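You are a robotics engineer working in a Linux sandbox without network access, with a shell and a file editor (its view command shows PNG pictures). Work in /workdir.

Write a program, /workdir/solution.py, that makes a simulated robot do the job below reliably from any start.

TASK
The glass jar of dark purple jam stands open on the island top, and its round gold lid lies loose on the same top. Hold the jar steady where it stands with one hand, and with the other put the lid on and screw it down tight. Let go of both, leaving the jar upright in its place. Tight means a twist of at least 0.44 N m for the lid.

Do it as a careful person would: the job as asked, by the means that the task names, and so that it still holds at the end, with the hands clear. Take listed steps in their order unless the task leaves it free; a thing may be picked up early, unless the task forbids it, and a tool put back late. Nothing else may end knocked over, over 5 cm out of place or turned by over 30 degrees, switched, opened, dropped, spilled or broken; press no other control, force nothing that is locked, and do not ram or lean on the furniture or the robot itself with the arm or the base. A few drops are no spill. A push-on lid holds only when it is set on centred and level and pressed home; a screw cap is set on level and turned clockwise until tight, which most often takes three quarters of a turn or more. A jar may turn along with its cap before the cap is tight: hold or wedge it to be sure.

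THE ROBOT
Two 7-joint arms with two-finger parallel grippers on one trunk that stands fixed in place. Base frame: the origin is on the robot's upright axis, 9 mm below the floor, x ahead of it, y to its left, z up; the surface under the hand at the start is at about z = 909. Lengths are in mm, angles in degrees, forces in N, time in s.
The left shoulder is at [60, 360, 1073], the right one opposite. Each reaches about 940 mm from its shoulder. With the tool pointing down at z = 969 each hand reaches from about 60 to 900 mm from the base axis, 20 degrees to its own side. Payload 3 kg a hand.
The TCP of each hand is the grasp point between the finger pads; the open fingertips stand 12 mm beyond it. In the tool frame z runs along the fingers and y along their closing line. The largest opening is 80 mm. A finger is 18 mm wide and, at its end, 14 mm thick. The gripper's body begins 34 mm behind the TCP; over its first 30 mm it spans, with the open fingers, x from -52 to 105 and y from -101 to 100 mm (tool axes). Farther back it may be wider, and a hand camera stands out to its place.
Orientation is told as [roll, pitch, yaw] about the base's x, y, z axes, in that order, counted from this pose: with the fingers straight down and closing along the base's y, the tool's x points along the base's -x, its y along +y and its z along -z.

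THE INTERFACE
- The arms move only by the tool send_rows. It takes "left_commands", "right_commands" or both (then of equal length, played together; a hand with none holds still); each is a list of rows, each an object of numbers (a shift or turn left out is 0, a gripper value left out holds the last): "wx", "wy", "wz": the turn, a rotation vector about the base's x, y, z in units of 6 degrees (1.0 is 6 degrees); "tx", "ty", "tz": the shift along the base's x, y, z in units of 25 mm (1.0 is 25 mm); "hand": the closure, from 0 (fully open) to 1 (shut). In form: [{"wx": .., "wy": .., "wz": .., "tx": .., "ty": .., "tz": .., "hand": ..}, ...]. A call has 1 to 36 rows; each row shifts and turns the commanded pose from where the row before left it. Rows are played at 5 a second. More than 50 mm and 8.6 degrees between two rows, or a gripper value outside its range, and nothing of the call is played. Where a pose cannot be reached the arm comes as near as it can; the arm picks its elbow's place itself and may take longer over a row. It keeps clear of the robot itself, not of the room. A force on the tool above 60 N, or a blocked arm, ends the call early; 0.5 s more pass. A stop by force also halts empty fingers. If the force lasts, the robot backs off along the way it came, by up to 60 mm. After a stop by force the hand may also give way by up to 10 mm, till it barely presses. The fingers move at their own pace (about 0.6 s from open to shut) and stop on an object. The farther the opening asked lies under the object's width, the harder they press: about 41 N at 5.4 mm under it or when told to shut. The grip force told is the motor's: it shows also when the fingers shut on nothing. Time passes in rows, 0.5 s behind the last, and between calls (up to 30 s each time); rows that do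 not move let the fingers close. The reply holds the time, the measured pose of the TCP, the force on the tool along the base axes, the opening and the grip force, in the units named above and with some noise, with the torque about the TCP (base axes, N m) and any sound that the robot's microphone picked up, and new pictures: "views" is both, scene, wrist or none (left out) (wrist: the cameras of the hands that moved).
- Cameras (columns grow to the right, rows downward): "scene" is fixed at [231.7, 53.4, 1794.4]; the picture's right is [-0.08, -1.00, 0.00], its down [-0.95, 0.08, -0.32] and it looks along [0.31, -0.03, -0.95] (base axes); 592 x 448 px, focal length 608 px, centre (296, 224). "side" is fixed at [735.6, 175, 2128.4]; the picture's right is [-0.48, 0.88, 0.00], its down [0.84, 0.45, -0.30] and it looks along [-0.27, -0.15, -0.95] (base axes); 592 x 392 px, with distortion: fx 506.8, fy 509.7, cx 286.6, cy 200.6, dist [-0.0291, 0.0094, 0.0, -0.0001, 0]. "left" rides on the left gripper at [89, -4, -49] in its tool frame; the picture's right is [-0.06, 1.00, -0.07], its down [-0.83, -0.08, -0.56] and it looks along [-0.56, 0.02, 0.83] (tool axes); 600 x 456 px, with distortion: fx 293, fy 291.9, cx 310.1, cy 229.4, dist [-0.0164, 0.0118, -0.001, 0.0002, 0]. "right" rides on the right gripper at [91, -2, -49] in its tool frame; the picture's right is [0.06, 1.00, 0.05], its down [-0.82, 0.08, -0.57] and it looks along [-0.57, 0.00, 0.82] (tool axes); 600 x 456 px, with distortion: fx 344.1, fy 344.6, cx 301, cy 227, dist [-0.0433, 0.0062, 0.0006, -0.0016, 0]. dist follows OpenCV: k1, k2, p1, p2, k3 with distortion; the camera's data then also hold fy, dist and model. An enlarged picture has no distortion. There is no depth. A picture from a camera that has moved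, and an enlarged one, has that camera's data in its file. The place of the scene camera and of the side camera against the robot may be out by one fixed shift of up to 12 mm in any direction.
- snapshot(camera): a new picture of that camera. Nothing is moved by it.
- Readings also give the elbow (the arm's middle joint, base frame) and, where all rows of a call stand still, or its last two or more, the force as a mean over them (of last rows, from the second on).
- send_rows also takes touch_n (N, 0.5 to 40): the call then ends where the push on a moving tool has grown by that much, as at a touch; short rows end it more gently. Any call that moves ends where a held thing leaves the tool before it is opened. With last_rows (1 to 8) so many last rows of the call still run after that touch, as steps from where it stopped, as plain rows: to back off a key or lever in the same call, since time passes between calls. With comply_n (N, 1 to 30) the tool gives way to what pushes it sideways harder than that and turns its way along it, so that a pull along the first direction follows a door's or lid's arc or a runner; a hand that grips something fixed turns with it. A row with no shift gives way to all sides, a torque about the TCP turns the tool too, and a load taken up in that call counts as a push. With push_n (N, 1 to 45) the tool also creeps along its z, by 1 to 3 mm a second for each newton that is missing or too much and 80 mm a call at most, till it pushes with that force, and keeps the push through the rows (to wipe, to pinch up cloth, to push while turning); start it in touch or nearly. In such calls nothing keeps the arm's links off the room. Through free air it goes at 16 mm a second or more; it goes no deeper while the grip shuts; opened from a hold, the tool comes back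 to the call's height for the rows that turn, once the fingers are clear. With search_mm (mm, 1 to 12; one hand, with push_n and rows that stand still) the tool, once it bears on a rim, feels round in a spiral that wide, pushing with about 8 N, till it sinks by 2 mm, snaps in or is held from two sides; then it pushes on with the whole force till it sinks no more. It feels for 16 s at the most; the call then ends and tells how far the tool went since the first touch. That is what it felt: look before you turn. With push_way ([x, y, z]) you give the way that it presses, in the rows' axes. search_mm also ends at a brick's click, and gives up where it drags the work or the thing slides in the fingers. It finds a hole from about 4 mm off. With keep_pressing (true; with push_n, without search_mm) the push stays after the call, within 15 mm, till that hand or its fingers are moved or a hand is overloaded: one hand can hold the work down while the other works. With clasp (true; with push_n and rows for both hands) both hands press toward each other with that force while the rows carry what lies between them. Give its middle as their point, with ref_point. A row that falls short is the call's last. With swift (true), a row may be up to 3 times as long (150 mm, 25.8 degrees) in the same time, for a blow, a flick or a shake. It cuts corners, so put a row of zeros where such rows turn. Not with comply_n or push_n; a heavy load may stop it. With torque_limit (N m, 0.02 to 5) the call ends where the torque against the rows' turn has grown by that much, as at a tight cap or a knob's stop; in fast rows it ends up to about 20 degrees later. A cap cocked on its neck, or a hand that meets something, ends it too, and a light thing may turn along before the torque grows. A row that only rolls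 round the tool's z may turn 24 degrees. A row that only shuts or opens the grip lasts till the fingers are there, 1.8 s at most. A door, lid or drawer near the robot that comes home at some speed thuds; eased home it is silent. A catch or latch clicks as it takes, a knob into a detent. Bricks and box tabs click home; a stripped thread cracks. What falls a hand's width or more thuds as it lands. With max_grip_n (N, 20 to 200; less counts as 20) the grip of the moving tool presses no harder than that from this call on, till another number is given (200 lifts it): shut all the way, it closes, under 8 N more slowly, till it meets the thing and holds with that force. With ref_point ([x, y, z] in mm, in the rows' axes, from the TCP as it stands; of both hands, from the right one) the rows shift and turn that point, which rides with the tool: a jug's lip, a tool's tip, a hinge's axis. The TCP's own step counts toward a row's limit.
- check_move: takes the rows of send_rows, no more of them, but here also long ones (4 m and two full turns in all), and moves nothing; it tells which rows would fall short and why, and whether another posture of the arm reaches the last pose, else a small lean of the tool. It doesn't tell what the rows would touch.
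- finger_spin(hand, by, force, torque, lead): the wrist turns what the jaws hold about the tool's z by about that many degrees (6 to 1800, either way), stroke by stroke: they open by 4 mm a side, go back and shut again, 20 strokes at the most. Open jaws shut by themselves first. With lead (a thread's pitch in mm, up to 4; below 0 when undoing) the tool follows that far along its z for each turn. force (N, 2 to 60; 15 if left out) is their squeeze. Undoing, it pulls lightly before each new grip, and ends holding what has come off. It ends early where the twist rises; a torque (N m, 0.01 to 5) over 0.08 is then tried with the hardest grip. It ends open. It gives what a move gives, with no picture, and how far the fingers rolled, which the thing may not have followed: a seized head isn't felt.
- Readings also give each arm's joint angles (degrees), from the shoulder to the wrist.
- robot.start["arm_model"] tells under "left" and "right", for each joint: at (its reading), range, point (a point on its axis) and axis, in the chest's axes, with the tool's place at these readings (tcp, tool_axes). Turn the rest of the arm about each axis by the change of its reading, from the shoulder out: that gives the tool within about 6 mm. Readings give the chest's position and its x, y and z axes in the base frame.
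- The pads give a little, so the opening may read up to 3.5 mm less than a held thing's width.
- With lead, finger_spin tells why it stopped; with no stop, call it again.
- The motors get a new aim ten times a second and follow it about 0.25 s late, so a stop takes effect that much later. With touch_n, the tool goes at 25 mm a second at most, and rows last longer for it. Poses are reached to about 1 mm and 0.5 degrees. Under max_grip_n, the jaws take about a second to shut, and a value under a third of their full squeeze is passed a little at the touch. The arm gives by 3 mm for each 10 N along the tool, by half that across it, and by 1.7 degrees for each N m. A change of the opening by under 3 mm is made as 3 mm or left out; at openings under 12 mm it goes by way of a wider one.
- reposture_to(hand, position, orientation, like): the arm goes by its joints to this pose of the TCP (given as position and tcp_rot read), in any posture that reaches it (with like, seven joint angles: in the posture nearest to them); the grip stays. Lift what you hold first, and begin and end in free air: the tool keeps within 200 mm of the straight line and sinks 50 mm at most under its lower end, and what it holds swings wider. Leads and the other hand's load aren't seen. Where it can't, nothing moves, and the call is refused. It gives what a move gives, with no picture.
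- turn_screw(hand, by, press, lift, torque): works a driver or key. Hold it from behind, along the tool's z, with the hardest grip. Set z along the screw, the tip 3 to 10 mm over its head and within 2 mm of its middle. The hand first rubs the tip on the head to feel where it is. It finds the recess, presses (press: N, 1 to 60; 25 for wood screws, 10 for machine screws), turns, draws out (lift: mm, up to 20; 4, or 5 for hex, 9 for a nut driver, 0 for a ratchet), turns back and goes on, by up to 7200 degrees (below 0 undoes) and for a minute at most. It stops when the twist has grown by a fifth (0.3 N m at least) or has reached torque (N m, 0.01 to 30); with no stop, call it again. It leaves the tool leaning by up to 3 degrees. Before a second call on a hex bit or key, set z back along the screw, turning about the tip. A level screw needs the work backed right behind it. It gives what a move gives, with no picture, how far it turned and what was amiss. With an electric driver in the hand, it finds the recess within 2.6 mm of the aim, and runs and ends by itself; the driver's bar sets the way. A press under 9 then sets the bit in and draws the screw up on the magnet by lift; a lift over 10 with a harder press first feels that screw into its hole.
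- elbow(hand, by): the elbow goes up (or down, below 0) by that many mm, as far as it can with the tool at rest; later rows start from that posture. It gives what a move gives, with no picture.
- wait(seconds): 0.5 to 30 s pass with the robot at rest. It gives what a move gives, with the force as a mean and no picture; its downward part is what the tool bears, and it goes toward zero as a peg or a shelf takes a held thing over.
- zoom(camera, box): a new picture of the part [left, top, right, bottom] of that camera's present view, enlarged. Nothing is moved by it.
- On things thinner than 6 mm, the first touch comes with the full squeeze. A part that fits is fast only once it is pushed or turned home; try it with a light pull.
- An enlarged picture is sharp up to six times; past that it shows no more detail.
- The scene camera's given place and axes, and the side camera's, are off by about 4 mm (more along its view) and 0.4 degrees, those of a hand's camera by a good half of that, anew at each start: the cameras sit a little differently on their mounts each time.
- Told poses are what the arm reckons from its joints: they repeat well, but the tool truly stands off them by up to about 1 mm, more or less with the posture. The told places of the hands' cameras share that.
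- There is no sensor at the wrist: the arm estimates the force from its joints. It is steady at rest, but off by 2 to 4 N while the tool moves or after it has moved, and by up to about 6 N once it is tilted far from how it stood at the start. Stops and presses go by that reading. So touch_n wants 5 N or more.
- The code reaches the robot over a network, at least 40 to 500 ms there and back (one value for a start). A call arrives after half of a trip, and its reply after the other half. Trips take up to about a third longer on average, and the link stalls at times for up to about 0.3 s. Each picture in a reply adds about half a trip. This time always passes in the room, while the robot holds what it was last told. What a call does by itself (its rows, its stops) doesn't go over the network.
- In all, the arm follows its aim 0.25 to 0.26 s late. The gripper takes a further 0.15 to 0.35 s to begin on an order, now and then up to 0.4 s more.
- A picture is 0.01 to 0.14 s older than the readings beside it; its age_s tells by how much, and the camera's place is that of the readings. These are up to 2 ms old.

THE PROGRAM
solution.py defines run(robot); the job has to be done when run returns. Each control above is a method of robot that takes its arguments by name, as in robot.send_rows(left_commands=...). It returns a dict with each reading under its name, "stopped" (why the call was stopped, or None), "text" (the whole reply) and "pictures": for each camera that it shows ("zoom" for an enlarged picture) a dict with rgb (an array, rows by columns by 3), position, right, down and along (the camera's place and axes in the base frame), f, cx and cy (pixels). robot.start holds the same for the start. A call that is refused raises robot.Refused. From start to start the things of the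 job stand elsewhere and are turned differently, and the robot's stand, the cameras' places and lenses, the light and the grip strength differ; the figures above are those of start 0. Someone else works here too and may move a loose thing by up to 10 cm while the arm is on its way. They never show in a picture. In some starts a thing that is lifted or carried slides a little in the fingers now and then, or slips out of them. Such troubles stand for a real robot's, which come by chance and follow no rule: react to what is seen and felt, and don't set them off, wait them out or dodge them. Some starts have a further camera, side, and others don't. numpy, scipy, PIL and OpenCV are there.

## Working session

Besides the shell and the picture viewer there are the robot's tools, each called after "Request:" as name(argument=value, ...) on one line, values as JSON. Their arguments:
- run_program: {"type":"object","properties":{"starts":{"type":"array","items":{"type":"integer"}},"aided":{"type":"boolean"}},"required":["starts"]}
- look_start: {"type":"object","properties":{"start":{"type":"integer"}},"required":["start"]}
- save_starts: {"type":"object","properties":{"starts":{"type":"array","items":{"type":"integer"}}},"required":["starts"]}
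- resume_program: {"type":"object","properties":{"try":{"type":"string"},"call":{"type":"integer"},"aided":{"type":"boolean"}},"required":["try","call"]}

Start 0 reads:
time: 0.0
left_position: [577.6, 251.6, 1250.9]
left_tcp_rot: [0.0, 0.0, 0.0]
left_force: [0.0, 0.0, 0.0]
left_moment: [0.0, 0.0, 0.0]
left_width: 80.0
left_finger_force: 0.0
left_joint angles: [6.5, -5.3, 5.0, 98.2, 0.5, 87.0, 11.5]
left_elbow: [112.0, 347.1, 1395.0]
right_position: [526.9, -153.2, 1155.4]
right_tcp_rot: [0.0, -0.1, 0.0]
right_force: [0.0, 0.0, 0.0]
right_moment: [0.0, 0.0, 0.0]
right_width: 80.0
right_finger_force: 0.2
right_joint angles: [18.7, -9.1, 4.9, 116.5, 0.8, 72.6, 23.2]
right_elbow: [87.0, -342.8, 1398.0]
chest position: [0.2, 0.2, 1073.0]
chest axes: [[1.0, 0.0, 0.0], [0.0, 1.0, 0.0], [0.0, 0.0, 1.0]]
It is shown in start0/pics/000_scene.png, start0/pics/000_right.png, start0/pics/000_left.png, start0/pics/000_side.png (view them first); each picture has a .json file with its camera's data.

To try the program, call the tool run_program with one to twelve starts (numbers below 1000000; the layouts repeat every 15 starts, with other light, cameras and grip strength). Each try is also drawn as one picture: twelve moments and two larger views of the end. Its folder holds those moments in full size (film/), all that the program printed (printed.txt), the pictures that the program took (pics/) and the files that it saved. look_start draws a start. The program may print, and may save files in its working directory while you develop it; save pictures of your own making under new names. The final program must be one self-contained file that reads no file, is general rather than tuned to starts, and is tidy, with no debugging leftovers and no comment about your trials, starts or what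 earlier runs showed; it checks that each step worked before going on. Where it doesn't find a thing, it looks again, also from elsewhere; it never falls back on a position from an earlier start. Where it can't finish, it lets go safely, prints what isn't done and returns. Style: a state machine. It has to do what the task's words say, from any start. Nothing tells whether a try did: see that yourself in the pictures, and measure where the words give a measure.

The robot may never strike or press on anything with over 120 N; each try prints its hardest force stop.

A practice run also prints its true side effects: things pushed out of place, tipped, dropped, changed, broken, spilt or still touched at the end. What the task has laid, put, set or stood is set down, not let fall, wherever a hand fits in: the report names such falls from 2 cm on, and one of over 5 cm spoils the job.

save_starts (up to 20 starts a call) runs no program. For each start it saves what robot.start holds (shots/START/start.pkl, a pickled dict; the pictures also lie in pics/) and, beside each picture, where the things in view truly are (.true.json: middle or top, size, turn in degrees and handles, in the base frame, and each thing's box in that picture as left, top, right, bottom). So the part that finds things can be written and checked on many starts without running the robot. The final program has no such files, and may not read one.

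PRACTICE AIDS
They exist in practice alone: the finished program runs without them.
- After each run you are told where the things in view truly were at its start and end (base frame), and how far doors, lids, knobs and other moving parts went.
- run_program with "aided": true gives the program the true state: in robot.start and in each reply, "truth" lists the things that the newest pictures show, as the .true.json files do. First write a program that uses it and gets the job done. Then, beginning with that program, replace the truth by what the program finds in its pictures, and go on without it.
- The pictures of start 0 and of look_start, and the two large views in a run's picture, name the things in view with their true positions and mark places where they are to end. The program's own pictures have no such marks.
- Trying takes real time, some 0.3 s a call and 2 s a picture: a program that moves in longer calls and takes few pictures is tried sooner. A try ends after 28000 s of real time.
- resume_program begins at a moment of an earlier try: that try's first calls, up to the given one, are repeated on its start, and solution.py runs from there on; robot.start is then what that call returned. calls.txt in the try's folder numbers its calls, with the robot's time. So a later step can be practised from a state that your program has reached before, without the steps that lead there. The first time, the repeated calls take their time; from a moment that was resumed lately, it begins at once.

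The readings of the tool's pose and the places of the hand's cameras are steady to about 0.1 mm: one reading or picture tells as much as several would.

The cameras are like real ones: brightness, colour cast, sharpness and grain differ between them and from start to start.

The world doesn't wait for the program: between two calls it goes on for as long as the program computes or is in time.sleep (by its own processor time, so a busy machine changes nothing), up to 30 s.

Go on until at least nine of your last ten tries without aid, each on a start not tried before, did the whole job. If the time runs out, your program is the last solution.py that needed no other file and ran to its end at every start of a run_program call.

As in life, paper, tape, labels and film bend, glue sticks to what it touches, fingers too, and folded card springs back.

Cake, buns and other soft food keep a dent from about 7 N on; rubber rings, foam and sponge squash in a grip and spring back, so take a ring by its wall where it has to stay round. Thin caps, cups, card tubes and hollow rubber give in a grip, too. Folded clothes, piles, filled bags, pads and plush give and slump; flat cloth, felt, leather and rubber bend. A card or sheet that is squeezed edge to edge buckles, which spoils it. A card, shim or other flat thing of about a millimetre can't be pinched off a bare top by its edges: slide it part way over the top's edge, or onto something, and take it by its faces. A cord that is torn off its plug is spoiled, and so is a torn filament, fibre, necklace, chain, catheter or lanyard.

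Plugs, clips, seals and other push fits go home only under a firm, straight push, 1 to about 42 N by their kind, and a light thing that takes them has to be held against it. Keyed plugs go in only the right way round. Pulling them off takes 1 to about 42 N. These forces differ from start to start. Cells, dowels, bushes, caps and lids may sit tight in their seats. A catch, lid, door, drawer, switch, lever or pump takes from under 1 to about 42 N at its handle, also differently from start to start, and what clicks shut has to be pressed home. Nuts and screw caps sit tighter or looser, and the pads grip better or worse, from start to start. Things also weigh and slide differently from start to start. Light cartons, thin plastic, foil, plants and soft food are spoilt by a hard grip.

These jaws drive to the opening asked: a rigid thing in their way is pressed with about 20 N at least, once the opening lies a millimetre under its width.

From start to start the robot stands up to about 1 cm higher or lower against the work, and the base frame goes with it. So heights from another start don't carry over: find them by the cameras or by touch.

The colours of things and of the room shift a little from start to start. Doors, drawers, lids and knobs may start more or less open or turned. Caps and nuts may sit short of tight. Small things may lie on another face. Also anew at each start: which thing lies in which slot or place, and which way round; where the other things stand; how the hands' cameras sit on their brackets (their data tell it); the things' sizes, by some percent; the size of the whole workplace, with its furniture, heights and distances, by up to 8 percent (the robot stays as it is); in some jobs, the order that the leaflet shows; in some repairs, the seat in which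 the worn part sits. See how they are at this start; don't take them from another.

```bash
cd /workdir; ls -laR . | head -50; for f in start0/pics/*.json; do echo $f; cat $f; echo; done; nproc; python3 -V
```

```text
.:
total 16
drwxr-xr-x  4 agent agent 4096 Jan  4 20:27 .
drwxr-xr-x 22 root  root  4096 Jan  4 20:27 ..
drwxr-xr-x  2 agent agent 4096 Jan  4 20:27 pics
drwxr-xr-x  3 agent agent 4096 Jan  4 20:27 start0

./pics:
total 8
drwxr-xr-x 2 agent agent 4096 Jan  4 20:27 .
drwxr-xr-x 4 agent agent 4096 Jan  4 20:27 ..

./start0:
total 12
drwxr-xr-x 3 agent agent 4096 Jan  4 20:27 .
drwxr-xr-x 4 agent agent 4096 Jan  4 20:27 ..
drwxr-xr-x 2 agent agent 4096 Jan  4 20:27 pics

./start0/pics:
total 1416
drwxr-xr-x 2 agent agent   4096 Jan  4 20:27 .
drwxr-xr-x 3 agent agent   4096 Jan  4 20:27 ..
-rw-r--r-- 1 agent agent    274 Jan  1  1970 000_left.json
-rw-r--r-- 1 agent agent 320048 Jan  1  1970 000_left.png
-rw-r--r-- 1 agent agent    276 Jan  1  1970 000_right.json
-rw-r--r-- 1 agent agent 386544 Jan  1  1970 000_right.png
-rw-r--r-- 1 agent agent    195 Jan  1  1970 000_scene.json
-rw-r--r-- 1 agent agent 404696 Jan  1  1970 000_scene.png
-rw-r--r-- 1 agent agent    272 Jan  1  1970 000_side.json
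-rw-r--r-- 1 agent agent 304091 Jan  1  1970 000_side.png
start0/pics/000_left.json
{"position": [490.0, 248.0, 1300.0], "right": [0.0561, 0.9961, 0.0686], "down": [0.8261, -0.0848, 0.5571], "along": [0.5606, 0.0254, -0.8276], "f": 293.0, "cx": 310.1, "cy": 229.4, "fy": 291.9, "dist": [-0.0164, 0.0118, -0.001, 0.0002, 0], "model": "radial", "age_s": 0.027}
start0/pics/000_right.json
{"position": [436.5, -156.3, 1204.8], "right": [-0.0646, 0.997, -0.0432], "down": [0.8173, 0.0777, 0.5709], "along": [0.5725, 0.0016, -0.8199], "f": 344.1, "cx": 301.0, "cy": 227.0, "fy": 344.6, "dist": [-0.0433, 0.0062, 0.0006, -0.0016, 0], "model": "radial", "age_s": 0.032}
start0/pics/000_scene.json
{"position": [231.7, 53.4, 1794.4], "right": [-0.0793, -0.9969, 0.0], "down": [-0.9458, 0.0752, -0.3158], "along": [0.3148, -0.025, -0.9488], "f": 607.7, "cx": 296.0, "cy": 224.0, "age_s": 0.049}
start0/pics/000_side.json
{"position": [735.6, 175.0, 2128.4], "right": [-0.4774, 0.8787, 0.0], "down": [0.8368, 0.4547, -0.3049], "along": [-0.2679, -0.1456, -0.9524], "f": 506.8, "cx": 286.6, "cy": 200.6, "fy": 509.7, "dist": [-0.0291, 0.0094, 0.0, -0.0001, 0], "model": "radial", "age_s": 0.029}
2
Python 3.13.15
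```

View /workdir/start0/pics/000_scene.png

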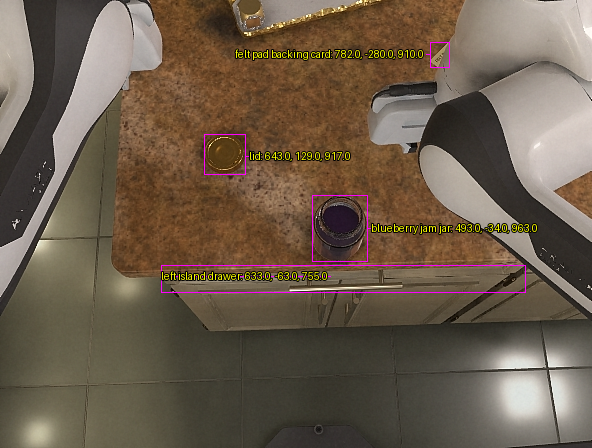

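View /workdir/start0/pics/000_right.png

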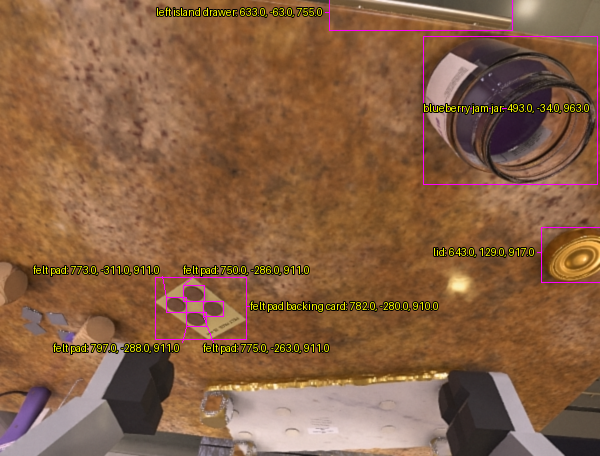

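View /workdir/start0/pics/000_left.png

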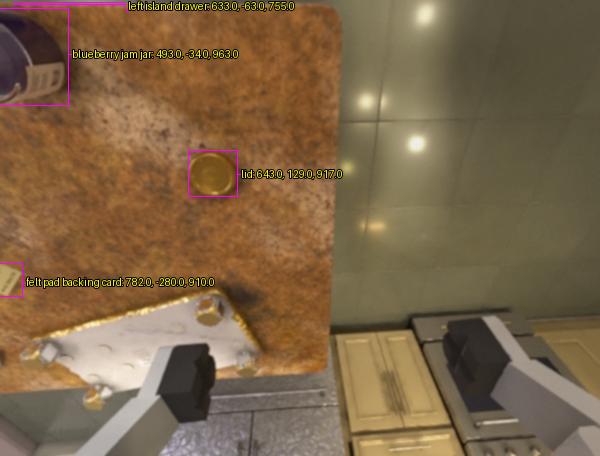

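View /workdir/start0/pics/000_side.png

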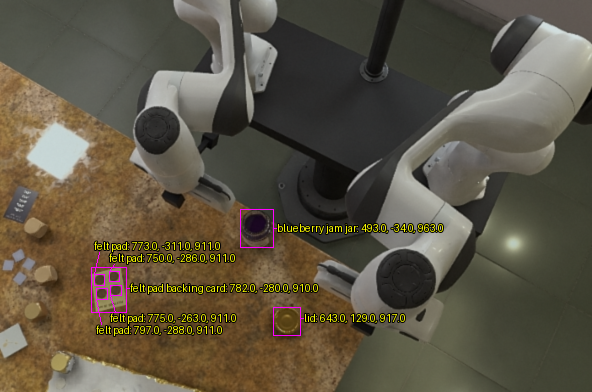

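Request:
save_starts(starts=[0,1,2,3,4,5,6,7,8,9,10,11,12,13,14,15,16,17,18,19])

```text
shots/0: start.pkl, pics/000_scene.true.json, pics/000_right.true.json, pics/000_left.true.json, pics/000_side.true.json
shots/1: start.pkl, pics/000_scene.true.json, pics/000_right.true.json, pics/000_left.true.json, pics/000_side.true.json
shots/2: start.pkl, pics/000_scene.true.json, pics/000_right.true.json, pics/000_left.true.json, pics/000_side.true.json
shots/3: start.pkl, pics/000_scene.true.json, pics/000_right.true.json, pics/000_left.true.json, pics/000_side.true.json
shots/4: start.pkl, pics/000_scene.true.json, pics/000_right.true.json, pics/000_left.true.json, pics/000_side.true.json
shots/5: start.pkl, pics/000_scene.true.json, pics/000_right.true.json, pics/000_left.true.json, pics/000_side.true.json
shots/6: start.pkl, pics/000_scene.true.json, pics/000_right.true.json, pics/000_left.true.json, pics/000_side.true.json
shots/7: start.pkl, pics/000_scene.true.json, pics/000_right.true.json, pics/000_left.true.json
shots/8: start.pkl, pics/000_scene.true.json, pics/000_right.true.json, pics/000_left.true.json, pics/000_side.true.json
shots/9: start.pkl, pics/000_scene.true.json, pics/000_right.true.json, pics/000_left.true.json, pics/000_side.true.json
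shots/10: start.pkl, pics/000_scene.true.json, pics/000_right.true.json, pics/000_left.true.json, pics/000_side.true.json
shots/11: start.pkl, pics/000_scene.true.json, pics/000_right.true.json, pics/000_left.true.json, pics/000_side.true.json
shots/12: start.pkl, pics/000_scene.true.json, pics/000_right.true.json, pics/000_left.true.json, pics/000_side.true.json
shots/13: start.pkl, pics/000_scene.true.json, pics/000_right.true.json, pics/000_left.true.json, pics/000_side.true.json
shots/14: start.pkl, pics/000_scene.true.json, pics/000_right.true.json, pics/000_left.true.json, pics/000_side.true.json
shots/15: start.pkl, pics/000_scene.true.json, pics/000_right.true.json, pics/000_left.true.json
shots/16: start.pkl, pics/000_scene.true.json, pics/000_right.true.json, pics/000_left.true.json, pics/000_side.true.json
shots/17: start.pkl, pics/000_scene.true.json, pics/000_right.true.json, pics/000_left.true.json, pics/000_side.true.json
shots/18: start.pkl, pics/000_scene.true.json, pics/000_right.true.json, pics/000_left.true.json, pics/000_side.true.json
shots/19: start.pkl, pics/000_scene.true.json, pics/000_right.true.json, pics/000_left.true.json, pics/000_side.true.json
```

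```bash
cd /workdir; ls shots/0 shots/0/pics; cat shots/0/pics/000_scene.true.json; echo; python3 -c "
import pickle
d=pickle.load(open('shots/0/start.pkl','rb'))
for k,v in d.items():
    if k=='pictures':
        for c,p in v.items(): print(c,{a:(b if a!='rgb' else b.shape) for a,b in p.items()})
    else: print(k,repr(v))
"
```

```text
shots/0:
pics
start.pkl

shots/0/pics:
000_left.json
000_left.png
000_left.true.json
000_right.json
000_right.png
000_right.true.json
000_scene.json
000_scene.png
000_scene.true.json
000_side.json
000_side.png
000_side.true.json
{"time_s": 0.0, "things": [{"name": "blueberry jam jar", "centre": [493.0, -34.0, 963.0], "size": [75.0, 75.0, 107.0], "yaw": 61.0, "tilt": 0, "foot_top_z": [909.0, 1017.0], "box": [312, 195, 367, 261]}, {"name": "felt pad", "centre": [750.0, -286.0, 911.0], "size": [24.0, 24.0, 3.0], "yaw": -76.0, "tilt": 0, "foot_top_z": [910.0, 912.0]}, {"name": "lid", "centre": [643.0, 129.0, 917.0], "size": [64.0, 63.0, 15.0], "yaw": -34.0, "tilt": 0, "foot_top_z": [909.0, 924.0], "box": [204, 134, 245, 174]}, {"name": "felt pad", "centre": [775.0, -263.0, 911.0], "size": [24.0, 24.0, 3.0], "yaw": -2.0, "tilt": 0, "foot_top_z": [910.0, 912.0]}, {"name": "felt pad backing card", "centre": [782.0, -280.0, 910.0], "size": [73.0, 92.0, 1.0], "yaw": -48.0, "tilt": 0, "foot_top_z": [909.0, 910.0], "box": [430, 42, 449, 67]}, {"name": "felt pad", "centre": [773.0, -311.0, 911.0], "size": [24.0, 24.0, 3.0], "yaw": -39.0, "tilt": 0, "foot_top_z": [910.0, 912.0]}, {"name": "felt pad", "centre": [797.0, -288.0, 911.0], "size": [24.0, 24.0, 3.0], "yaw": 35.0, "tilt": 0, "foot_top_z": [910.0, 912.0]}, {"name": "left island drawer", "centre": [633.0, -63.0, 755.0], "handles": [[444.0, -54.0, 777.0]], "moves": "slides", "axis": [-1.0, 0.05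, 0.0], "now": 0.0, "shut_open": [0.0, 329.0], "box": [161, 265, 525, 292]}]}
stopped None
text 'time: 0.0\nleft_position: [577.6, 251.6, 1250.9]\nleft_tcp_rot: [0.0, 0.0, 0.0]\nleft_force: [0.0, 0.0, 0.0]\nleft_moment: [0.0, 0.0, 0.0]\nleft_width: 80.0\nleft_finger_force: 0.0\nleft_joint angles: [6.5, -5.3, 5.0, 98.2, 0.5, 87.0, 11.5]\nleft_elbow: [112.0, 347.1, 1395.0]\nright_position: [526.9, -153.2, 1155.4]\nright_tcp_rot: [0.0, -0.1, 0.0]\nright_force: [0.0, 0.0, 0.0]\nright_moment: [0.0, 0.0, 0.0]\nright_width: 80.0\nright_finger_force: 0.2\nright_joint angles: [18.7, -9.1, 4.9, 116.5, 0.8, 72.6, 23.2]\nright_elbow: [87.0, -342.8, 1398.0]\nchest position: [0.2, 0.2, 1073.0]\nchest axes: [[1.0, 0.0, 0.0], [0.0, 1.0, 0.0], [0.0, 0.0, 1.0]]'
time 0.0
left_position [577.6, 251.6, 1250.9]
left_tcp_rot [0.0, 0.0, 0.0]
left_force [0.0, 0.0, 0.0]
left_moment [0.0, 0.0, 0.0]
left_width 80.0
left_finger_force 0.0
left_joint angles [6.5, -5.3, 5.0, 98.2, 0.5, 87.0, 11.5]
left_elbow [112.0, 347.1, 1395.0]
right_position [526.9, -153.2, 1155.4]
right_tcp_rot [0.0, -0.1, 0.0]
right_force [0.0, 0.0, 0.0]
right_moment [0.0, 0.0, 0.0]
right_width 80.0
right_finger_force 0.2
right_joint angles [18.7, -9.1, 4.9, 116.5, 0.8, 72.6, 23.2]
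right_elbow [87.0, -342.8, 1398.0]
chest position [0.2, 0.2, 1073.0]
chest axes [[1.0, 0.0, 0.0], [0.0, 1.0, 0.0], [0.0, 0.0, 1.0]]
scene {'position': array([ 231.7,   53.4, 1794.4]), 'right': array([-0.0793, -0.9969,  0.    ]), 'down': array([-0.9458,  0.0752, -0.3158]), 'along': array([ 0.3148, -0.025 , -0.9488]), 'f': 607.7, 'cx': 296.0, 'cy': 224.0, 'age_s': 0.049, 'rgb': (448, 592, 3)}
right {'position': array([ 436.5, -156.3, 1204.8]), 'right': array([-0.0646,  0.997 , -0.0432]), 'down': array([0.8173, 0.0777, 0.5709]), 'along': array([ 0.5725,  0.0016, -0.8199]), 'f': 344.1, 'cx': 301.0, 'cy': 227.0, 'fy': 344.6, 'dist': array([-0.0433,  0.0062,  0.0006, -0.0016,  0.    ]), 'model': 'radial', 'age_s': 0.032, 'rgb': (456, 600, 3)}
left {'position': array([ 490.,  248., 1300.]), 'right': array([0.0561, 0.9961, 0.0686]), 'down': array([ 0.8261, -0.0848,  0.5571]), 'along': array([ 0.5606,  0.0254, -0.8276]), 'f': 293.0, 'cx': 310.1, 'cy': 229.4, 'fy': 291.9, 'dist': array([-0.0164,  0.0118, -0.001 ,  0.0002,  0.    ]), 'model': 'radial', 'age_s': 0.027, 'rgb': (456, 600, 3)}
side {'position': array([ 735.6,  175. , 2128.4]), 'right': array([-0.4774,  0.8787,  0.    ]), 'down': array([ 0.8368,  0.4547, -0.3049]), 'along': array([-0.2679, -0.1456, -0.9524]), 'f': 506.8, 'cx': 286.6, 'cy': 200.6, 'fy': 509.7, 'dist': array([-0.0291,  0.0094,  0.    , -0.0001,  0.    ]), 'model': 'radial', 'age_s': 0.029, 'rgb': (392, 592, 3)}
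arm_model {'left': {'at': [6.5, -5.27, 5.02, 98.2, 0.47, 87.04, 11.52], 'range': [[-164.0, 164.0], [-99.0, 99.0], [-164.0, 164.0], [6.0, 174.0], [-164.0, 164.0], [-33.0, 179.0], [-209.0, 119.0]], 'point': [[60.0, 360.0, 0.0], [60.0, 360.0, 0.0], [31.2, 363.3, 314.7], [111.7, 346.8, 322.2], [491.5, 269.0, 384.8], [491.5, 269.0, 384.8], [577.8, 251.5, 277.8]], 'axis': [[0.0, 0.0, -1.0], [0.1132, 0.9936, 0.0], [0.0912, -0.0104, -0.9958], [0.1994, 0.9799, 0.008], [-0.9787, 0.1987, 0.0515], [0.199, 0.98, -0.0002], [0.0, 0.0002, 1.0]], 'slides': [False, False, False, False, False, False, False], 'tcp': [577.8, 251.5, 177.8], 'tool_axes': [[-1.0, -0.0007, 0.0], [-0.0007, 1.0, -0.0002], [0.0, -0.0002, -1.0]]}, 'right': {'at': [18.66, -9.15, 4.9, 116.46, 0.79, 72.61, 23.24], 'range': [[-164.0, 164.0], [-99.0, 99.0], [-164.0, 164.0], [6.0, 174.0], [-164.0, 164.0], [-33.0, 179.0], [-209.0, 119.0]], 'point': [[60.0, -360.0, 0.0], [60.0, -360.0, 0.0], [12.4, -376.1, 312.0], [87.1, -343.4, 325.0], [445.9, -187.9, 289.3], [445.9, -187.9, 289.3], [526.9, -153.2, 182.4]], 'axis': [[0.0, 0.0, 1.0], [-0.3199, 0.9474, 0.0], [-0.1506, -0.0509, 0.9873], [-0.3987, 0.917, -0.0136], [0.877, 0.3769, -0.2981], [-0.3949, 0.9187, -0.0003], [0.0009, 0.0, -1.0]], 'slides': [False, False, False, False, False, False, False], 'tcp': [527.0, -153.2, 82.4], 'tool_axes': [[-1.0, -0.0003, -0.0009], [-0.0003, 1.0, 0.0], [0.0009, 0.0, -1.0]]}}
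```

```bash
cd /workdir; mkdir -p tmp; python3 -c "
import pickle,json,glob,numpy as np
from PIL import Image
ims=[]
for s in range(20):
    d=pickle.load(open(f'shots/{s}/start.pkl','rb'))
    ims.append(d['pictures']['scene']['rgb'])
    print(s,d['left_position'],d['right_position'],d['left_tcp_rot'],d['right_tcp_rot'],d['chest position'],{c:p['rgb'].shape for c,p in d['pictures'].items()})
for k in range(0,20,9):
    W=Image.new('RGB',(3*640,3*480))
    for i,im in enumerate(ims[k:k+9]): W.paste(Image.fromarray(im),((i%3)*640,(i//3)*480))
    W.save(f'tmp/scene{k}.png')
"
```

```text
0 [577.6, 251.6, 1250.9] [526.9, -153.2, 1155.4] [0.0, 0.0, 0.0] [0.0, -0.1, 0.0] [0.2, 0.2, 1073.0] {'scene': (448, 592, 3), 'right': (456, 600, 3), 'left': (456, 600, 3), 'side': (392, 592, 3)}
1 [527.5, 95.9, 1156.0] [445.6, -370.5, 1213.8] [0.0, 0.0, 0.1] [0.0, 0.1, 0.1] [-0.2, -0.1, 1073.0] {'scene': (448, 592, 3), 'right': (456, 600, 3), 'left': (456, 600, 3), 'side': (392, 592, 3)}
2 [524.6, 233.2, 1224.5] [616.0, -230.5, 1220.3] [0.0, 0.0, 0.0] [0.0, 0.0, 0.0] [-0.0, 0.1, 1072.9] {'scene': (448, 592, 3), 'right': (456, 600, 3), 'left': (456, 600, 3), 'side': (392, 592, 3)}
3 [471.2, 246.7, 1222.5] [593.4, -174.5, 1211.8] [0.0, 0.1, -0.2] [0.0, 0.0, 0.1] [0.0, -0.0, 1073.0] {'scene': (448, 592, 3), 'right': (456, 600, 3), 'left': (456, 600, 3), 'side': (392, 592, 3)}
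4 [605.0, 154.6, 1192.6] [488.4, -317.0, 1161.8] [-0.1, 0.0, 0.0] [0.0, 0.0, 0.0] [-0.1, -0.1, 1073.2] {'scene': (448, 592, 3), 'right': (456, 600, 3), 'left': (456, 600, 3), 'side': (392, 592, 3)}
5 [591.0, 305.2, 1205.6] [493.4, -207.9, 1234.1] [0.0, 0.0, 0.0] [-0.1, 0.1, 0.0] [-0.1, -0.1, 1073.1] {'scene': (448, 592, 3), 'right': (456, 600, 3), 'left': (456, 600, 3), 'side': (392, 592, 3)}
6 [470.9, 231.2, 1219.8] [497.7, -211.2, 1153.3] [-0.1, 0.0, 0.0] [0.0, 0.0, 0.0] [0.1, -0.0, 1073.1] {'scene': (448, 592, 3), 'right': (456, 600, 3), 'left': (456, 600, 3), 'side': (392, 592, 3)}
7 [481.1, 199.6, 1285.9] [515.7, -217.9, 1258.6] [0.0, 0.0, 0.0] [0.0, -0.1, 0.1] [0.1, -0.1, 1072.9] {'scene': (448, 592, 3), 'right': (456, 600, 3), 'left': (456, 600, 3)}
8 [597.9, 215.0, 1284.3] [503.0, -202.5, 1216.1] [0.0, -0.1, 0.0] [0.0, -0.1, -0.1] [-0.2, -0.1, 1072.9] {'scene': (448, 592, 3), 'right': (456, 600, 3), 'left': (456, 600, 3), 'side': (392, 592, 3)}
9 [433.4, 320.1, 1194.3] [605.3, -76.0, 1138.3] [0.0, 0.0, 0.0] [0.0, 0.1, 0.0] [-0.1, -0.0, 1073.0] {'scene': (448, 592, 3), 'right': (456, 600, 3), 'left': (456, 600, 3), 'side': (392, 592, 3)}
10 [497.9, 294.4, 1293.1] [491.0, -156.1, 1256.2] [0.0, 0.0, -0.1] [0.0, 0.0, 0.0] [-0.0, 0.0, 1072.9] {'scene': (448, 592, 3), 'right': (456, 600, 3), 'left': (456, 600, 3), 'side': (392, 592, 3)}
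11 [542.8, 3.4, 1131.4] [361.8, -383.1, 1235.4] [0.0, 0.0, 0.0] [0.0, 0.1, 0.0] [-0.0, 0.1, 1072.8] {'scene': (448, 592, 3), 'right': (456, 600, 3), 'left': (456, 600, 3), 'side': (392, 592, 3)}
12 [614.8, 288.5, 1248.9] [586.4, -296.9, 1241.5] [0.0, -0.1, 0.3] [0.0, 0.0, 0.0] [-0.1, 0.1, 1073.1] {'scene': (448, 592, 3), 'right': (456, 600, 3), 'left': (456, 600, 3), 'side': (392, 592, 3)}
13 [551.7, 229.9, 1137.5] [475.0, -285.1, 1224.7] [0.0, 0.0, -0.1] [0.0, -0.1, 0.1] [0.2, -0.1, 1073.0] {'scene': (448, 592, 3), 'right': (456, 600, 3), 'left': (456, 600, 3), 'side': (392, 592, 3)}
14 [602.3, 185.4, 1220.1] [621.3, -273.8, 1198.7] [0.0, 0.0, 0.0] [0.0, -0.1, 0.1] [0.1, 0.0, 1073.0] {'scene': (448, 592, 3), 'right': (456, 600, 3), 'left': (456, 600, 3), 'side': (392, 592, 3)}
15 [487.5, 227.2, 1211.8] [583.9, -263.8, 1234.1] [0.0, 0.0, 0.0] [0.0, -0.1, 0.0] [0.0, 0.1, 1072.9] {'scene': (448, 592, 3), 'right': (456, 600, 3), 'left': (456, 600, 3)}
16 [503.0, 117.9, 1177.3] [531.7, -344.1, 1139.2] [0.0, 0.0, 0.0] [0.1, 0.0, 0.0] [-0.1, -0.0, 1073.1] {'scene': (448, 592, 3), 'right': (456, 600, 3), 'left': (456, 600, 3), 'side': (392, 592, 3)}
17 [574.3, 184.9, 1218.8] [536.4, -220.5, 1263.9] [-0.2, -0.4, 0.1] [0.0, 0.0, 0.0] [-0.0, -0.0, 1073.1] {'scene': (448, 592, 3), 'right': (456, 600, 3), 'left': (456, 600, 3), 'side': (392, 592, 3)}
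18 [553.8, 311.3, 1194.1] [608.6, -122.0, 1177.7] [0.0, 0.0, 0.0] [0.0, 0.0, 0.0] [0.1, 0.0, 1073.0] {'scene': (448, 592, 3), 'right': (456, 600, 3), 'left': (456, 600, 3), 'side': (392, 592, 3)}
19 [523.3, 101.4, 1157.2] [532.9, -293.3, 1189.2] [0.0, 0.0, 0.0] [0.0, 0.0, -0.1] [-0.1, -0.0, 1073.0] {'scene': (448, 592, 3), 'right': (456, 600, 3), 'left': (456, 600, 3), 'side': (392, 592, 3)}
```

View /workdir/tmp/scene0.png

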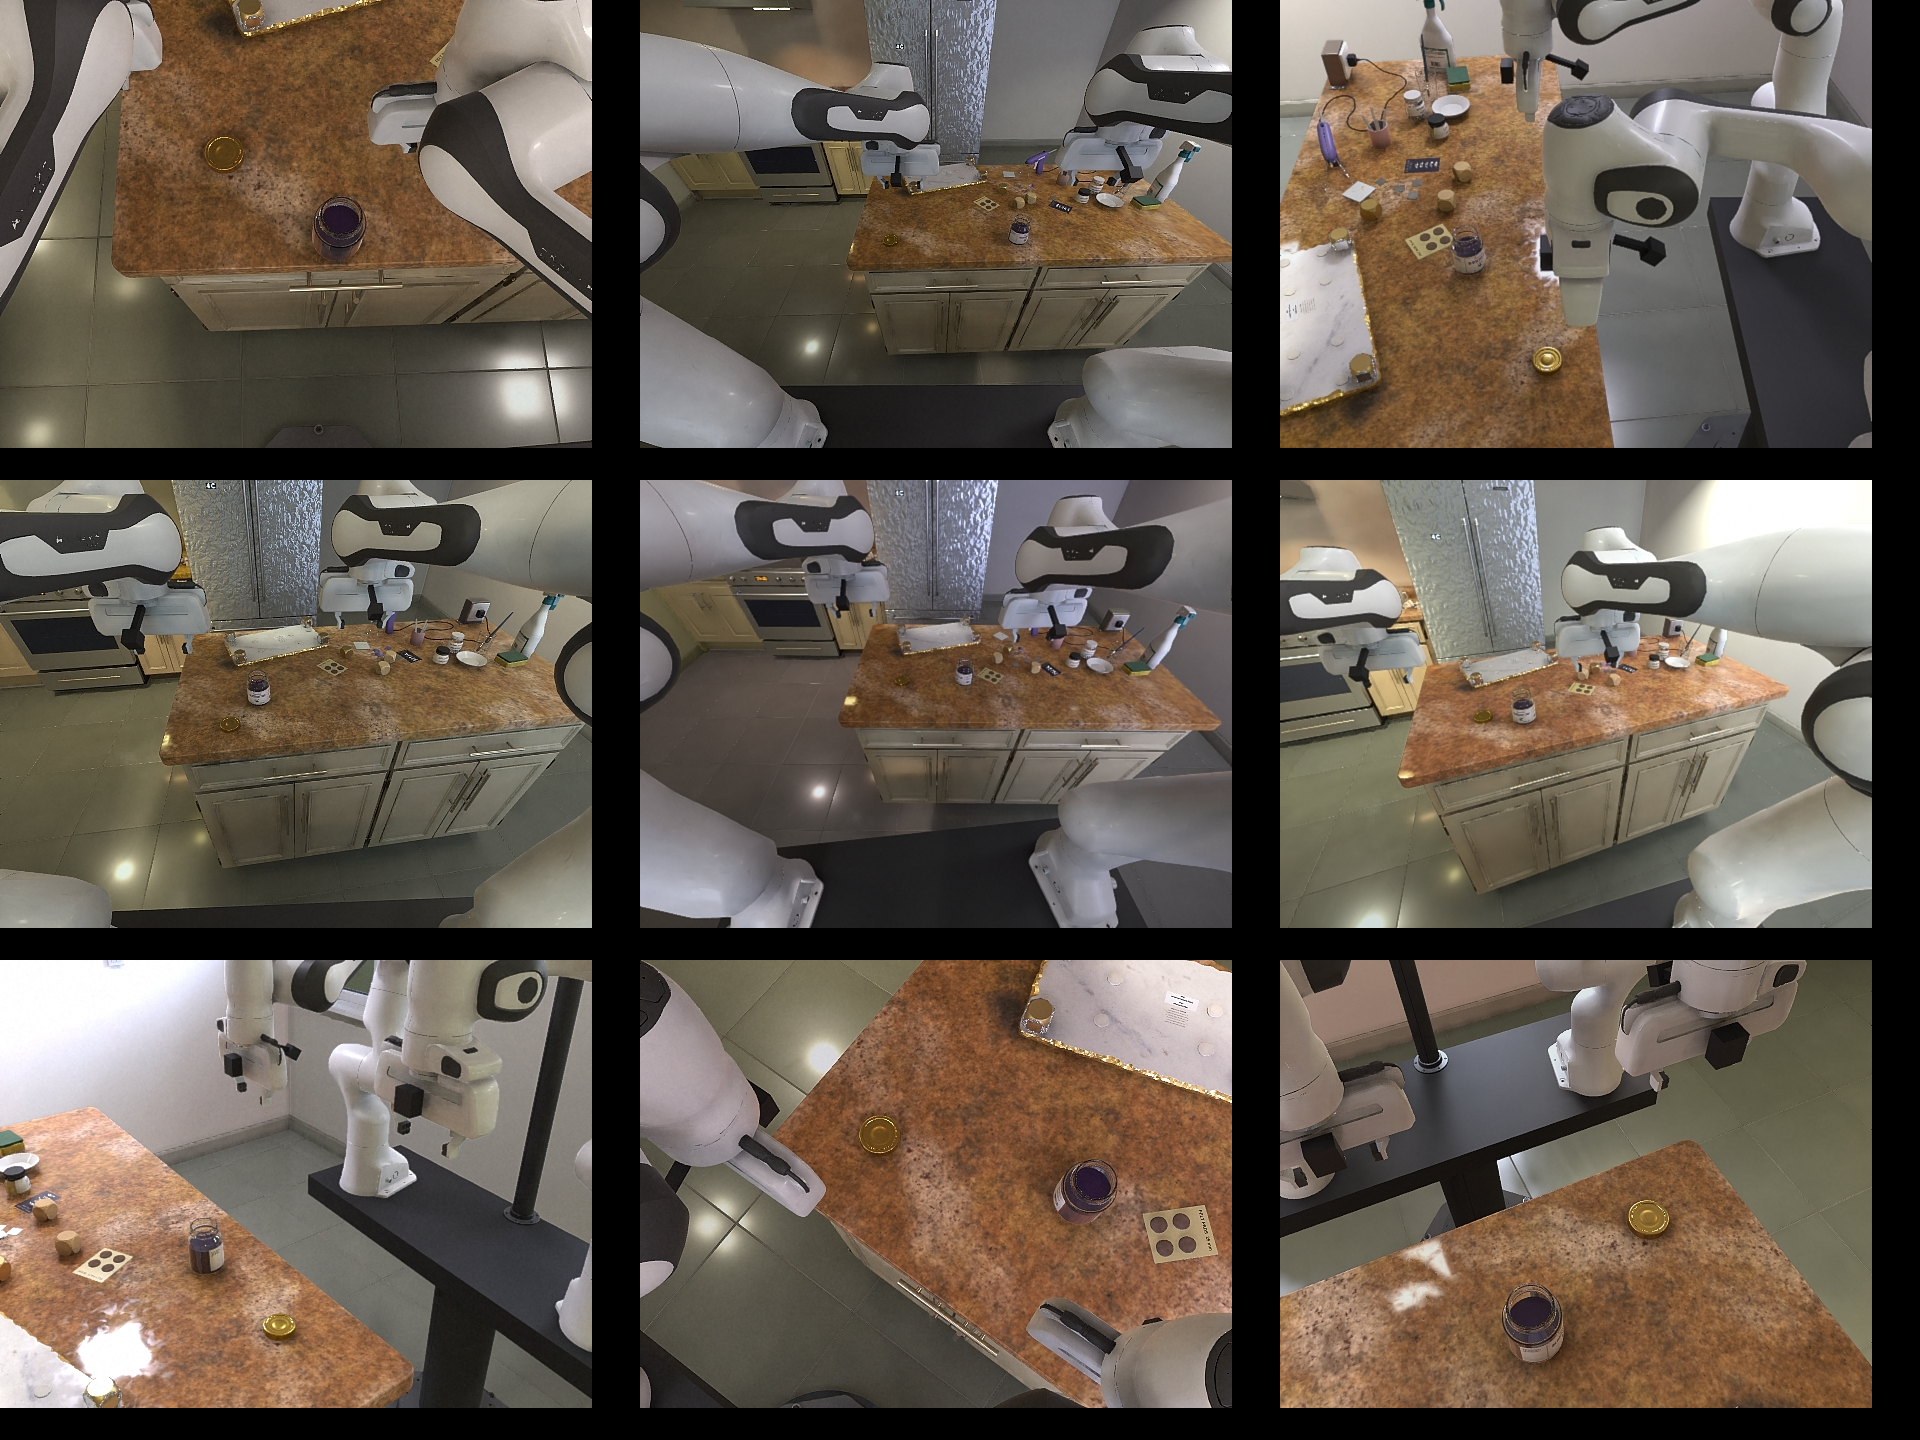

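View /workdir/tmp/scene9.png

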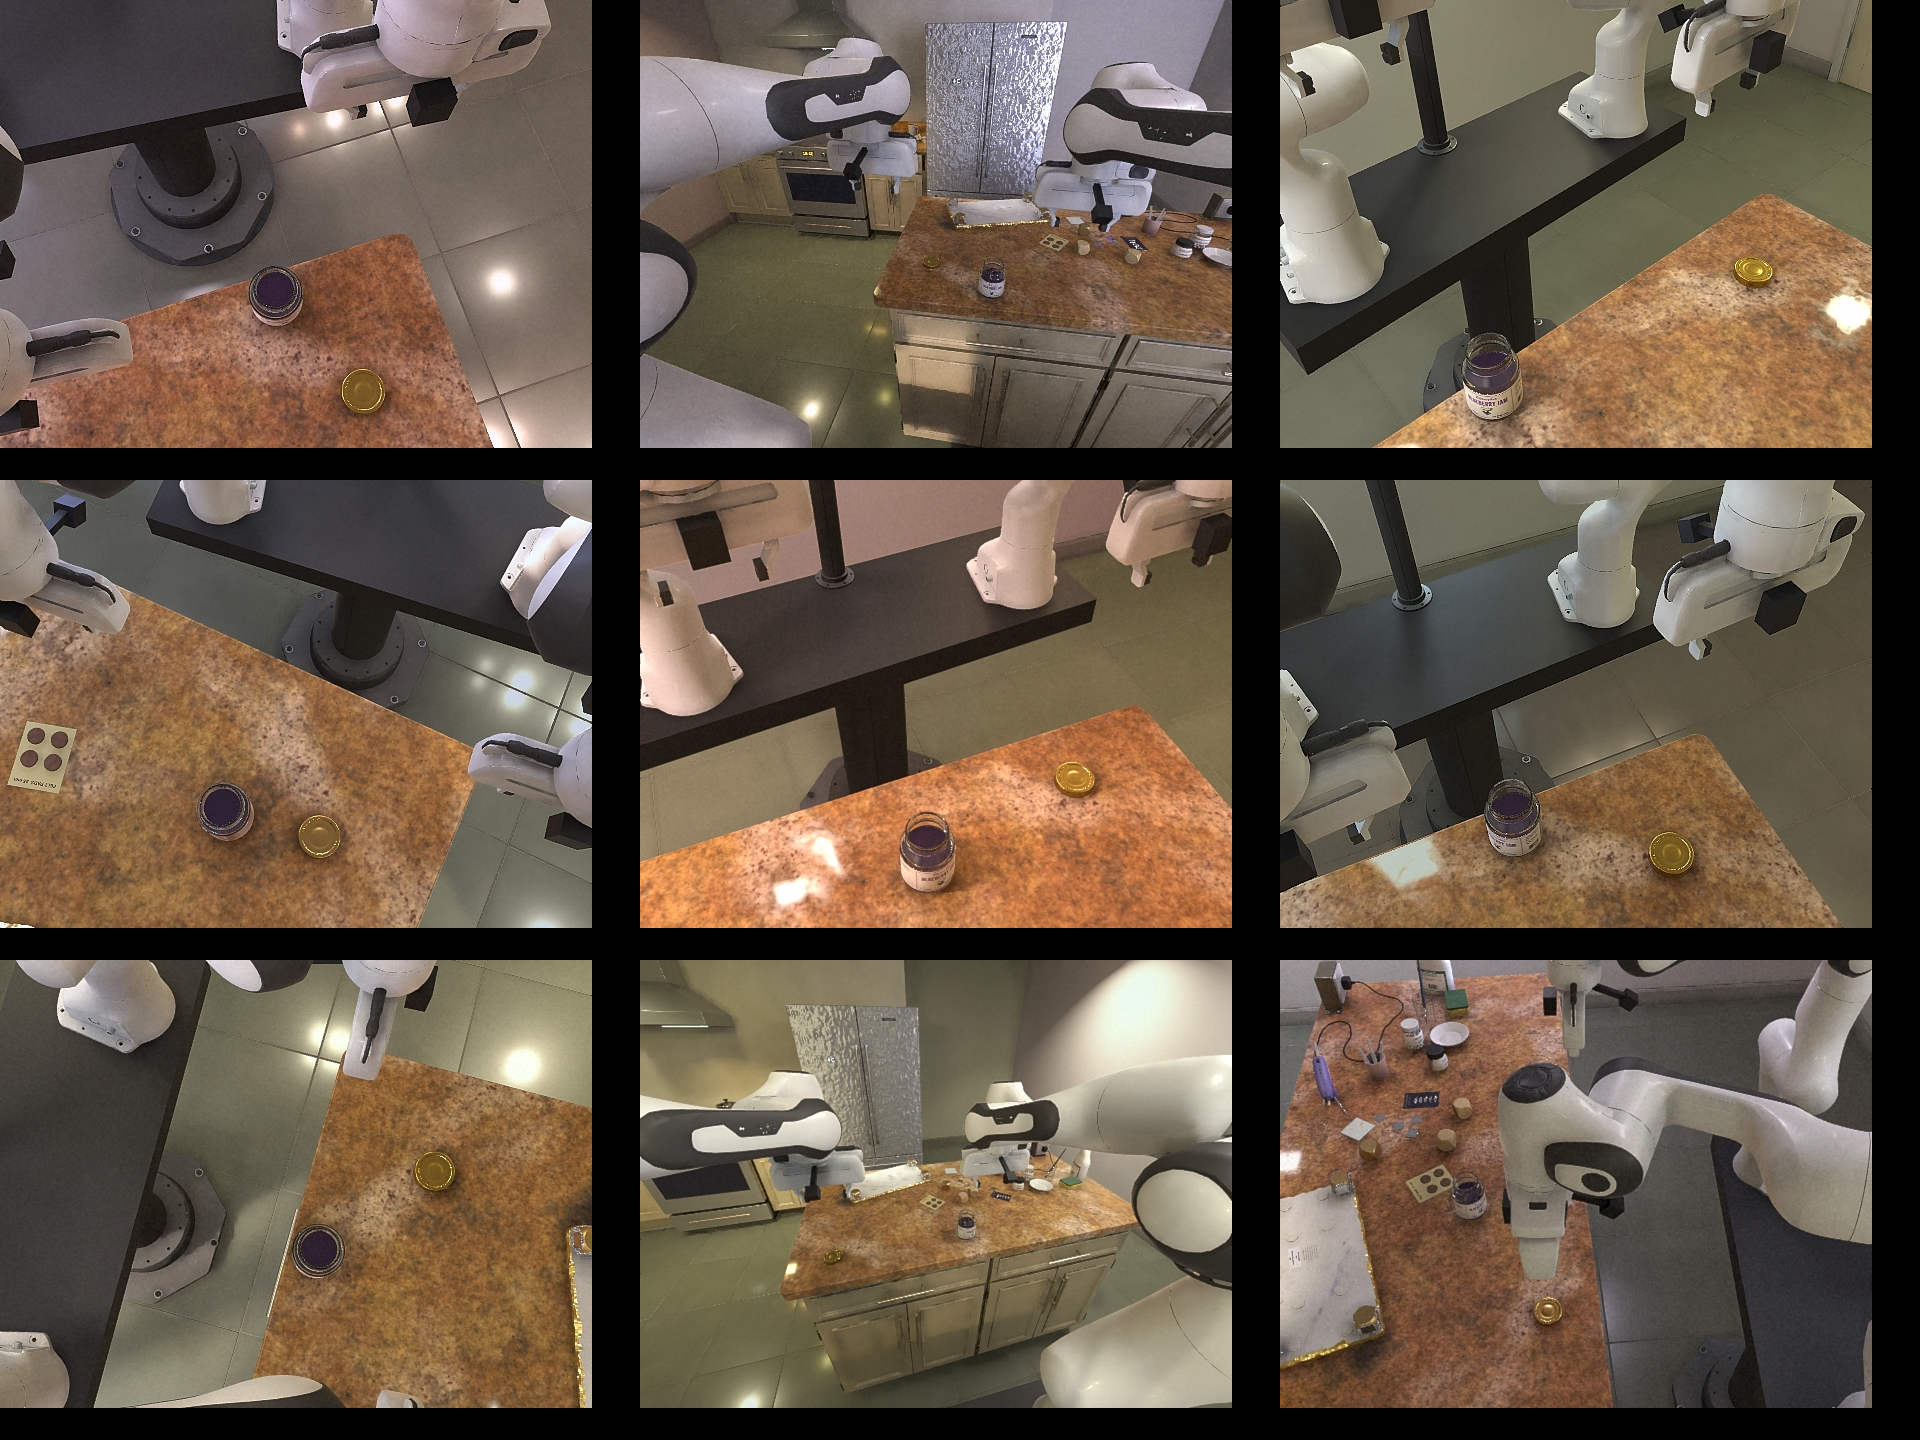

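```bash
cd /workdir; cat > tmp/tr.py <<'E'
import json,glob
def truth(s):
    T={}
    for f in glob.glob(f'/workdir/shots/{s}/pics/*.true.json'):
        for t in json.load(open(f))['things']:
            T.setdefault(t['name'],t)
    return T
E
python3 -c "
import sys; sys.path.insert(0,'tmp')
from tr import *
for s in range(20):
    T=truth(s)
    j=T.get('blueberry jam jar');l=T.get('lid')
    print(s,'JAR',j and (j['centre'],j['size'],j['foot_top_z']),'LID',l and (l['centre'],l['size'],l['tilt']))
    print('    ',[(k,v['centre']) for k,v in T.items() if k not in('lid','blueberry jam jar')])
"
```

```text
0 JAR ([493.0, -34.0, 963.0], [75.0, 75.0, 107.0], [909.0, 1017.0]) LID ([643.0, 129.0, 917.0], [64.0, 63.0, 15.0], 0)
     [('felt pad', [750.0, -286.0, 911.0]), ('felt pad backing card', [782.0, -280.0, 910.0]), ('left island drawer', [633.0, -63.0, 755.0])]
1 JAR ([588.0, -295.0, 934.0], [68.0, 68.0, 98.0], [885.0, 983.0]) LID ([577.0, 167.0, 892.0], [58.0, 58.0, 13.0], 0)
     [('jewelled tray foot', [901.0, 103.0, 919.0])]
2 JAR ([755.0, -102.0, 944.0], [66.0, 66.0, 95.0], [897.0, 991.0]) LID ([584.0, 142.0, 903.0], [56.0, 56.0, 13.0], 0)
     [('bare wooden block', [831.0, -286.0, 915.0]), ('felt pad', [820.0, -174.0, 898.0]), ('felt pad backing card', [852.0, -172.0, 897.0])]
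3 JAR ([687.0, 93.0, 958.0], [70.0, 70.0, 100.0], [908.0, 1008.0]) LID ([568.0, 170.0, 915.0], [59.0, 59.0, 14.0], 0)
     [('felt pad', [842.0, -171.0, 910.0]), ('bare wooden block', [833.0, -343.0, 927.0]), ('felt pad backing card', [874.0, -166.0, 909.0])]
4 JAR ([676.0, -191.0, 907.0], [70.0, 70.0, 100.0], [857.0, 957.0]) LID ([695.0, 58.0, 864.0], [59.0, 59.0, 14.0], 0)
     [('felt pad', [669.0, -314.0, 859.0]), ('felt pad backing card', [699.0, -307.0, 857.0]), ('bare wooden block', [712.0, -495.0, 875.0]), ('small mirror tile', [758.0, -433.0, 860.0]), ('jewelled tray foot', [895.0, 33.0, 890.0])]
5 JAR ([683.0, -15.0, 1014.0], [77.0, 77.0, 110.0], [958.0, 1069.0]) LID ([721.0, 126.0, 966.0], [66.0, 65.0, 15.0], 0)
     [('felt pad', [806.0, -278.0, 960.0]), ('felt pad backing card', [837.0, -264.0, 959.0])]
6 JAR ([680.0, -93.0, 925.0], [65.0, 65.0, 93.0], [878.0, 971.0]) LID ([660.0, 132.0, 885.0], [55.0, 55.0, 13.0], 0)
     [('felt pad', [812.0, -206.0, 880.0]), ('felt pad backing card', [843.0, -207.0, 879.0])]
7 JAR ([754.0, -110.0, 1011.0], [78.0, 78.0, 112.0], [955.0, 1066.0]) LID ([663.0, 201.0, 962.0], [66.0, 66.0, 15.0], 0)
     [('felt pad', [766.0, -256.0, 957.0]), ('felt pad backing card', [799.0, -264.0, 955.0]), ('bare wooden block', [770.0, -443.0, 975.0])]
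8 JAR ([700.0, -50.0, 1011.0], [81.0, 81.0, 115.0], [953.0, 1068.0]) LID ([600.0, 191.0, 961.0], [69.0, 68.0, 16.0], 0)
     [('felt pad', [796.0, -221.0, 955.0]), ('bare wooden block', [798.0, -329.0, 973.0]), ('felt pad backing card', [829.0, -213.0, 953.0])]
9 JAR ([542.0, 160.0, 906.0], [71.0, 71.0, 102.0], [855.0, 957.0]) LID ([689.0, 247.0, 862.0], [61.0, 60.0, 14.0], 0)
     [('felt pad', [755.0, -113.0, 857.0]), ('felt pad backing card', [780.0, -131.0, 855.0]), ('bare wooden block', [808.0, -231.0, 873.0]), ('gold wooden block', [933.0, -200.0, 873.0])]
10 JAR ([586.0, 1.0, 1004.0], [72.0, 72.0, 104.0], [952.0, 1056.0]) LID ([678.0, 203.0, 959.0], [62.0, 61.0, 14.0], 0)
     []
11 JAR ([522.0, -380.0, 908.0], [65.0, 65.0, 93.0], [861.0, 954.0]) LID ([624.0, 17.0, 867.0], [56.0, 55.0, 13.0], 0)
     [('jewelled tray foot', [922.0, -26.0, 894.0])]
12 JAR ([718.0, -61.0, 1030.0], [73.0, 73.0, 105.0], [977.0, 1082.0]) LID ([704.0, 74.0, 984.0], [63.0, 62.0, 14.0], 0)
     [('felt pad', [696.0, -344.0, 979.0]), ('felt pad backing card', [728.0, -358.0, 977.0]), ('bare wooden block', [730.0, -488.0, 998.0]), ('gold wooden block', [878.0, -454.0, 998.0])]
13 JAR ([649.0, -149.0, 898.0], [67.0, 67.0, 96.0], [850.0, 946.0]) LID ([614.0, 98.0, 857.0], [57.0, 56.0, 13.0], 0)
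     []
14 JAR ([546.0, -67.0, 951.0], [72.0, 72.0, 103.0], [899.0, 1002.0]) LID ([674.0, 99.0, 906.0], [61.0, 61.0, 14.0], 0)
     [('felt pad', [724.0, -328.0, 901.0]), ('felt pad backing card', [750.0, -347.0, 900.0]), ('bare wooden block', [759.0, -422.0, 918.0]), ('gold wooden block', [900.0, -432.0, 918.0])]
15 JAR ([493.0, -34.0, 963.0], [75.0, 75.0, 107.0], [909.0, 1017.0]) LID ([643.0, 129.0, 917.0], [64.0, 63.0, 15.0], 0)
     [('felt pad', [750.0, -286.0, 911.0]), ('felt pad backing card', [782.0, -280.0, 910.0]), ('bare wooden block', [826.0, -422.0, 928.0])]
16 JAR ([588.0, -295.0, 934.0], [68.0, 68.0, 98.0], [885.0, 983.0]) LID ([577.0, 167.0, 892.0], [58.0, 58.0, 13.0], 0)
     [('bare wooden block', [794.0, -351.0, 904.0]), ('felt pad', [785.0, -223.0, 887.0]), ('felt pad backing card', [816.0, -220.0, 886.0]), ('rhinestone strip', [779.0, -553.0, 887.0]), ('gem backing card', [792.0, -536.0, 886.0]), ('gold wooden block', [910.0, -307.0, 904.0])]
17 JAR ([755.0, -102.0, 944.0], [66.0, 66.0, 95.0], [897.0, 991.0]) LID ([584.0, 142.0, 903.0], [56.0, 56.0, 13.0], 0)
     [('jewelled tray foot', [906.0, 175.0, 931.0])]
18 JAR ([687.0, 93.0, 958.0], [70.0, 70.0, 100.0], [908.0, 1008.0]) LID ([568.0, 171.0, 915.0], [59.0, 59.0, 14.0], 0)
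     [('felt pad', [843.0, -171.0, 910.0]), ('felt pad backing card', [874.0, -166.0, 909.0]), ('bare wooden block', [833.0, -343.0, 927.0]), ('gold wooden block', [952.0, -232.0, 927.0]), ('left island drawer', [678.0, 3.0, 753.0])]
19 JAR ([676.0, -191.0, 907.0], [70.0, 70.0, 100.0], [857.0, 957.0]) LID ([695.0, 58.0, 864.0], [59.0, 59.0, 14.0], 0)
     [('felt pad', [669.0, -314.0, 859.0]), ('felt pad backing card', [699.0, -307.0, 857.0]), ('bare wooden block', [794.0, -358.0, 875.0]), ('small mirror tile', [758.0, -433.0, 860.0])]
```

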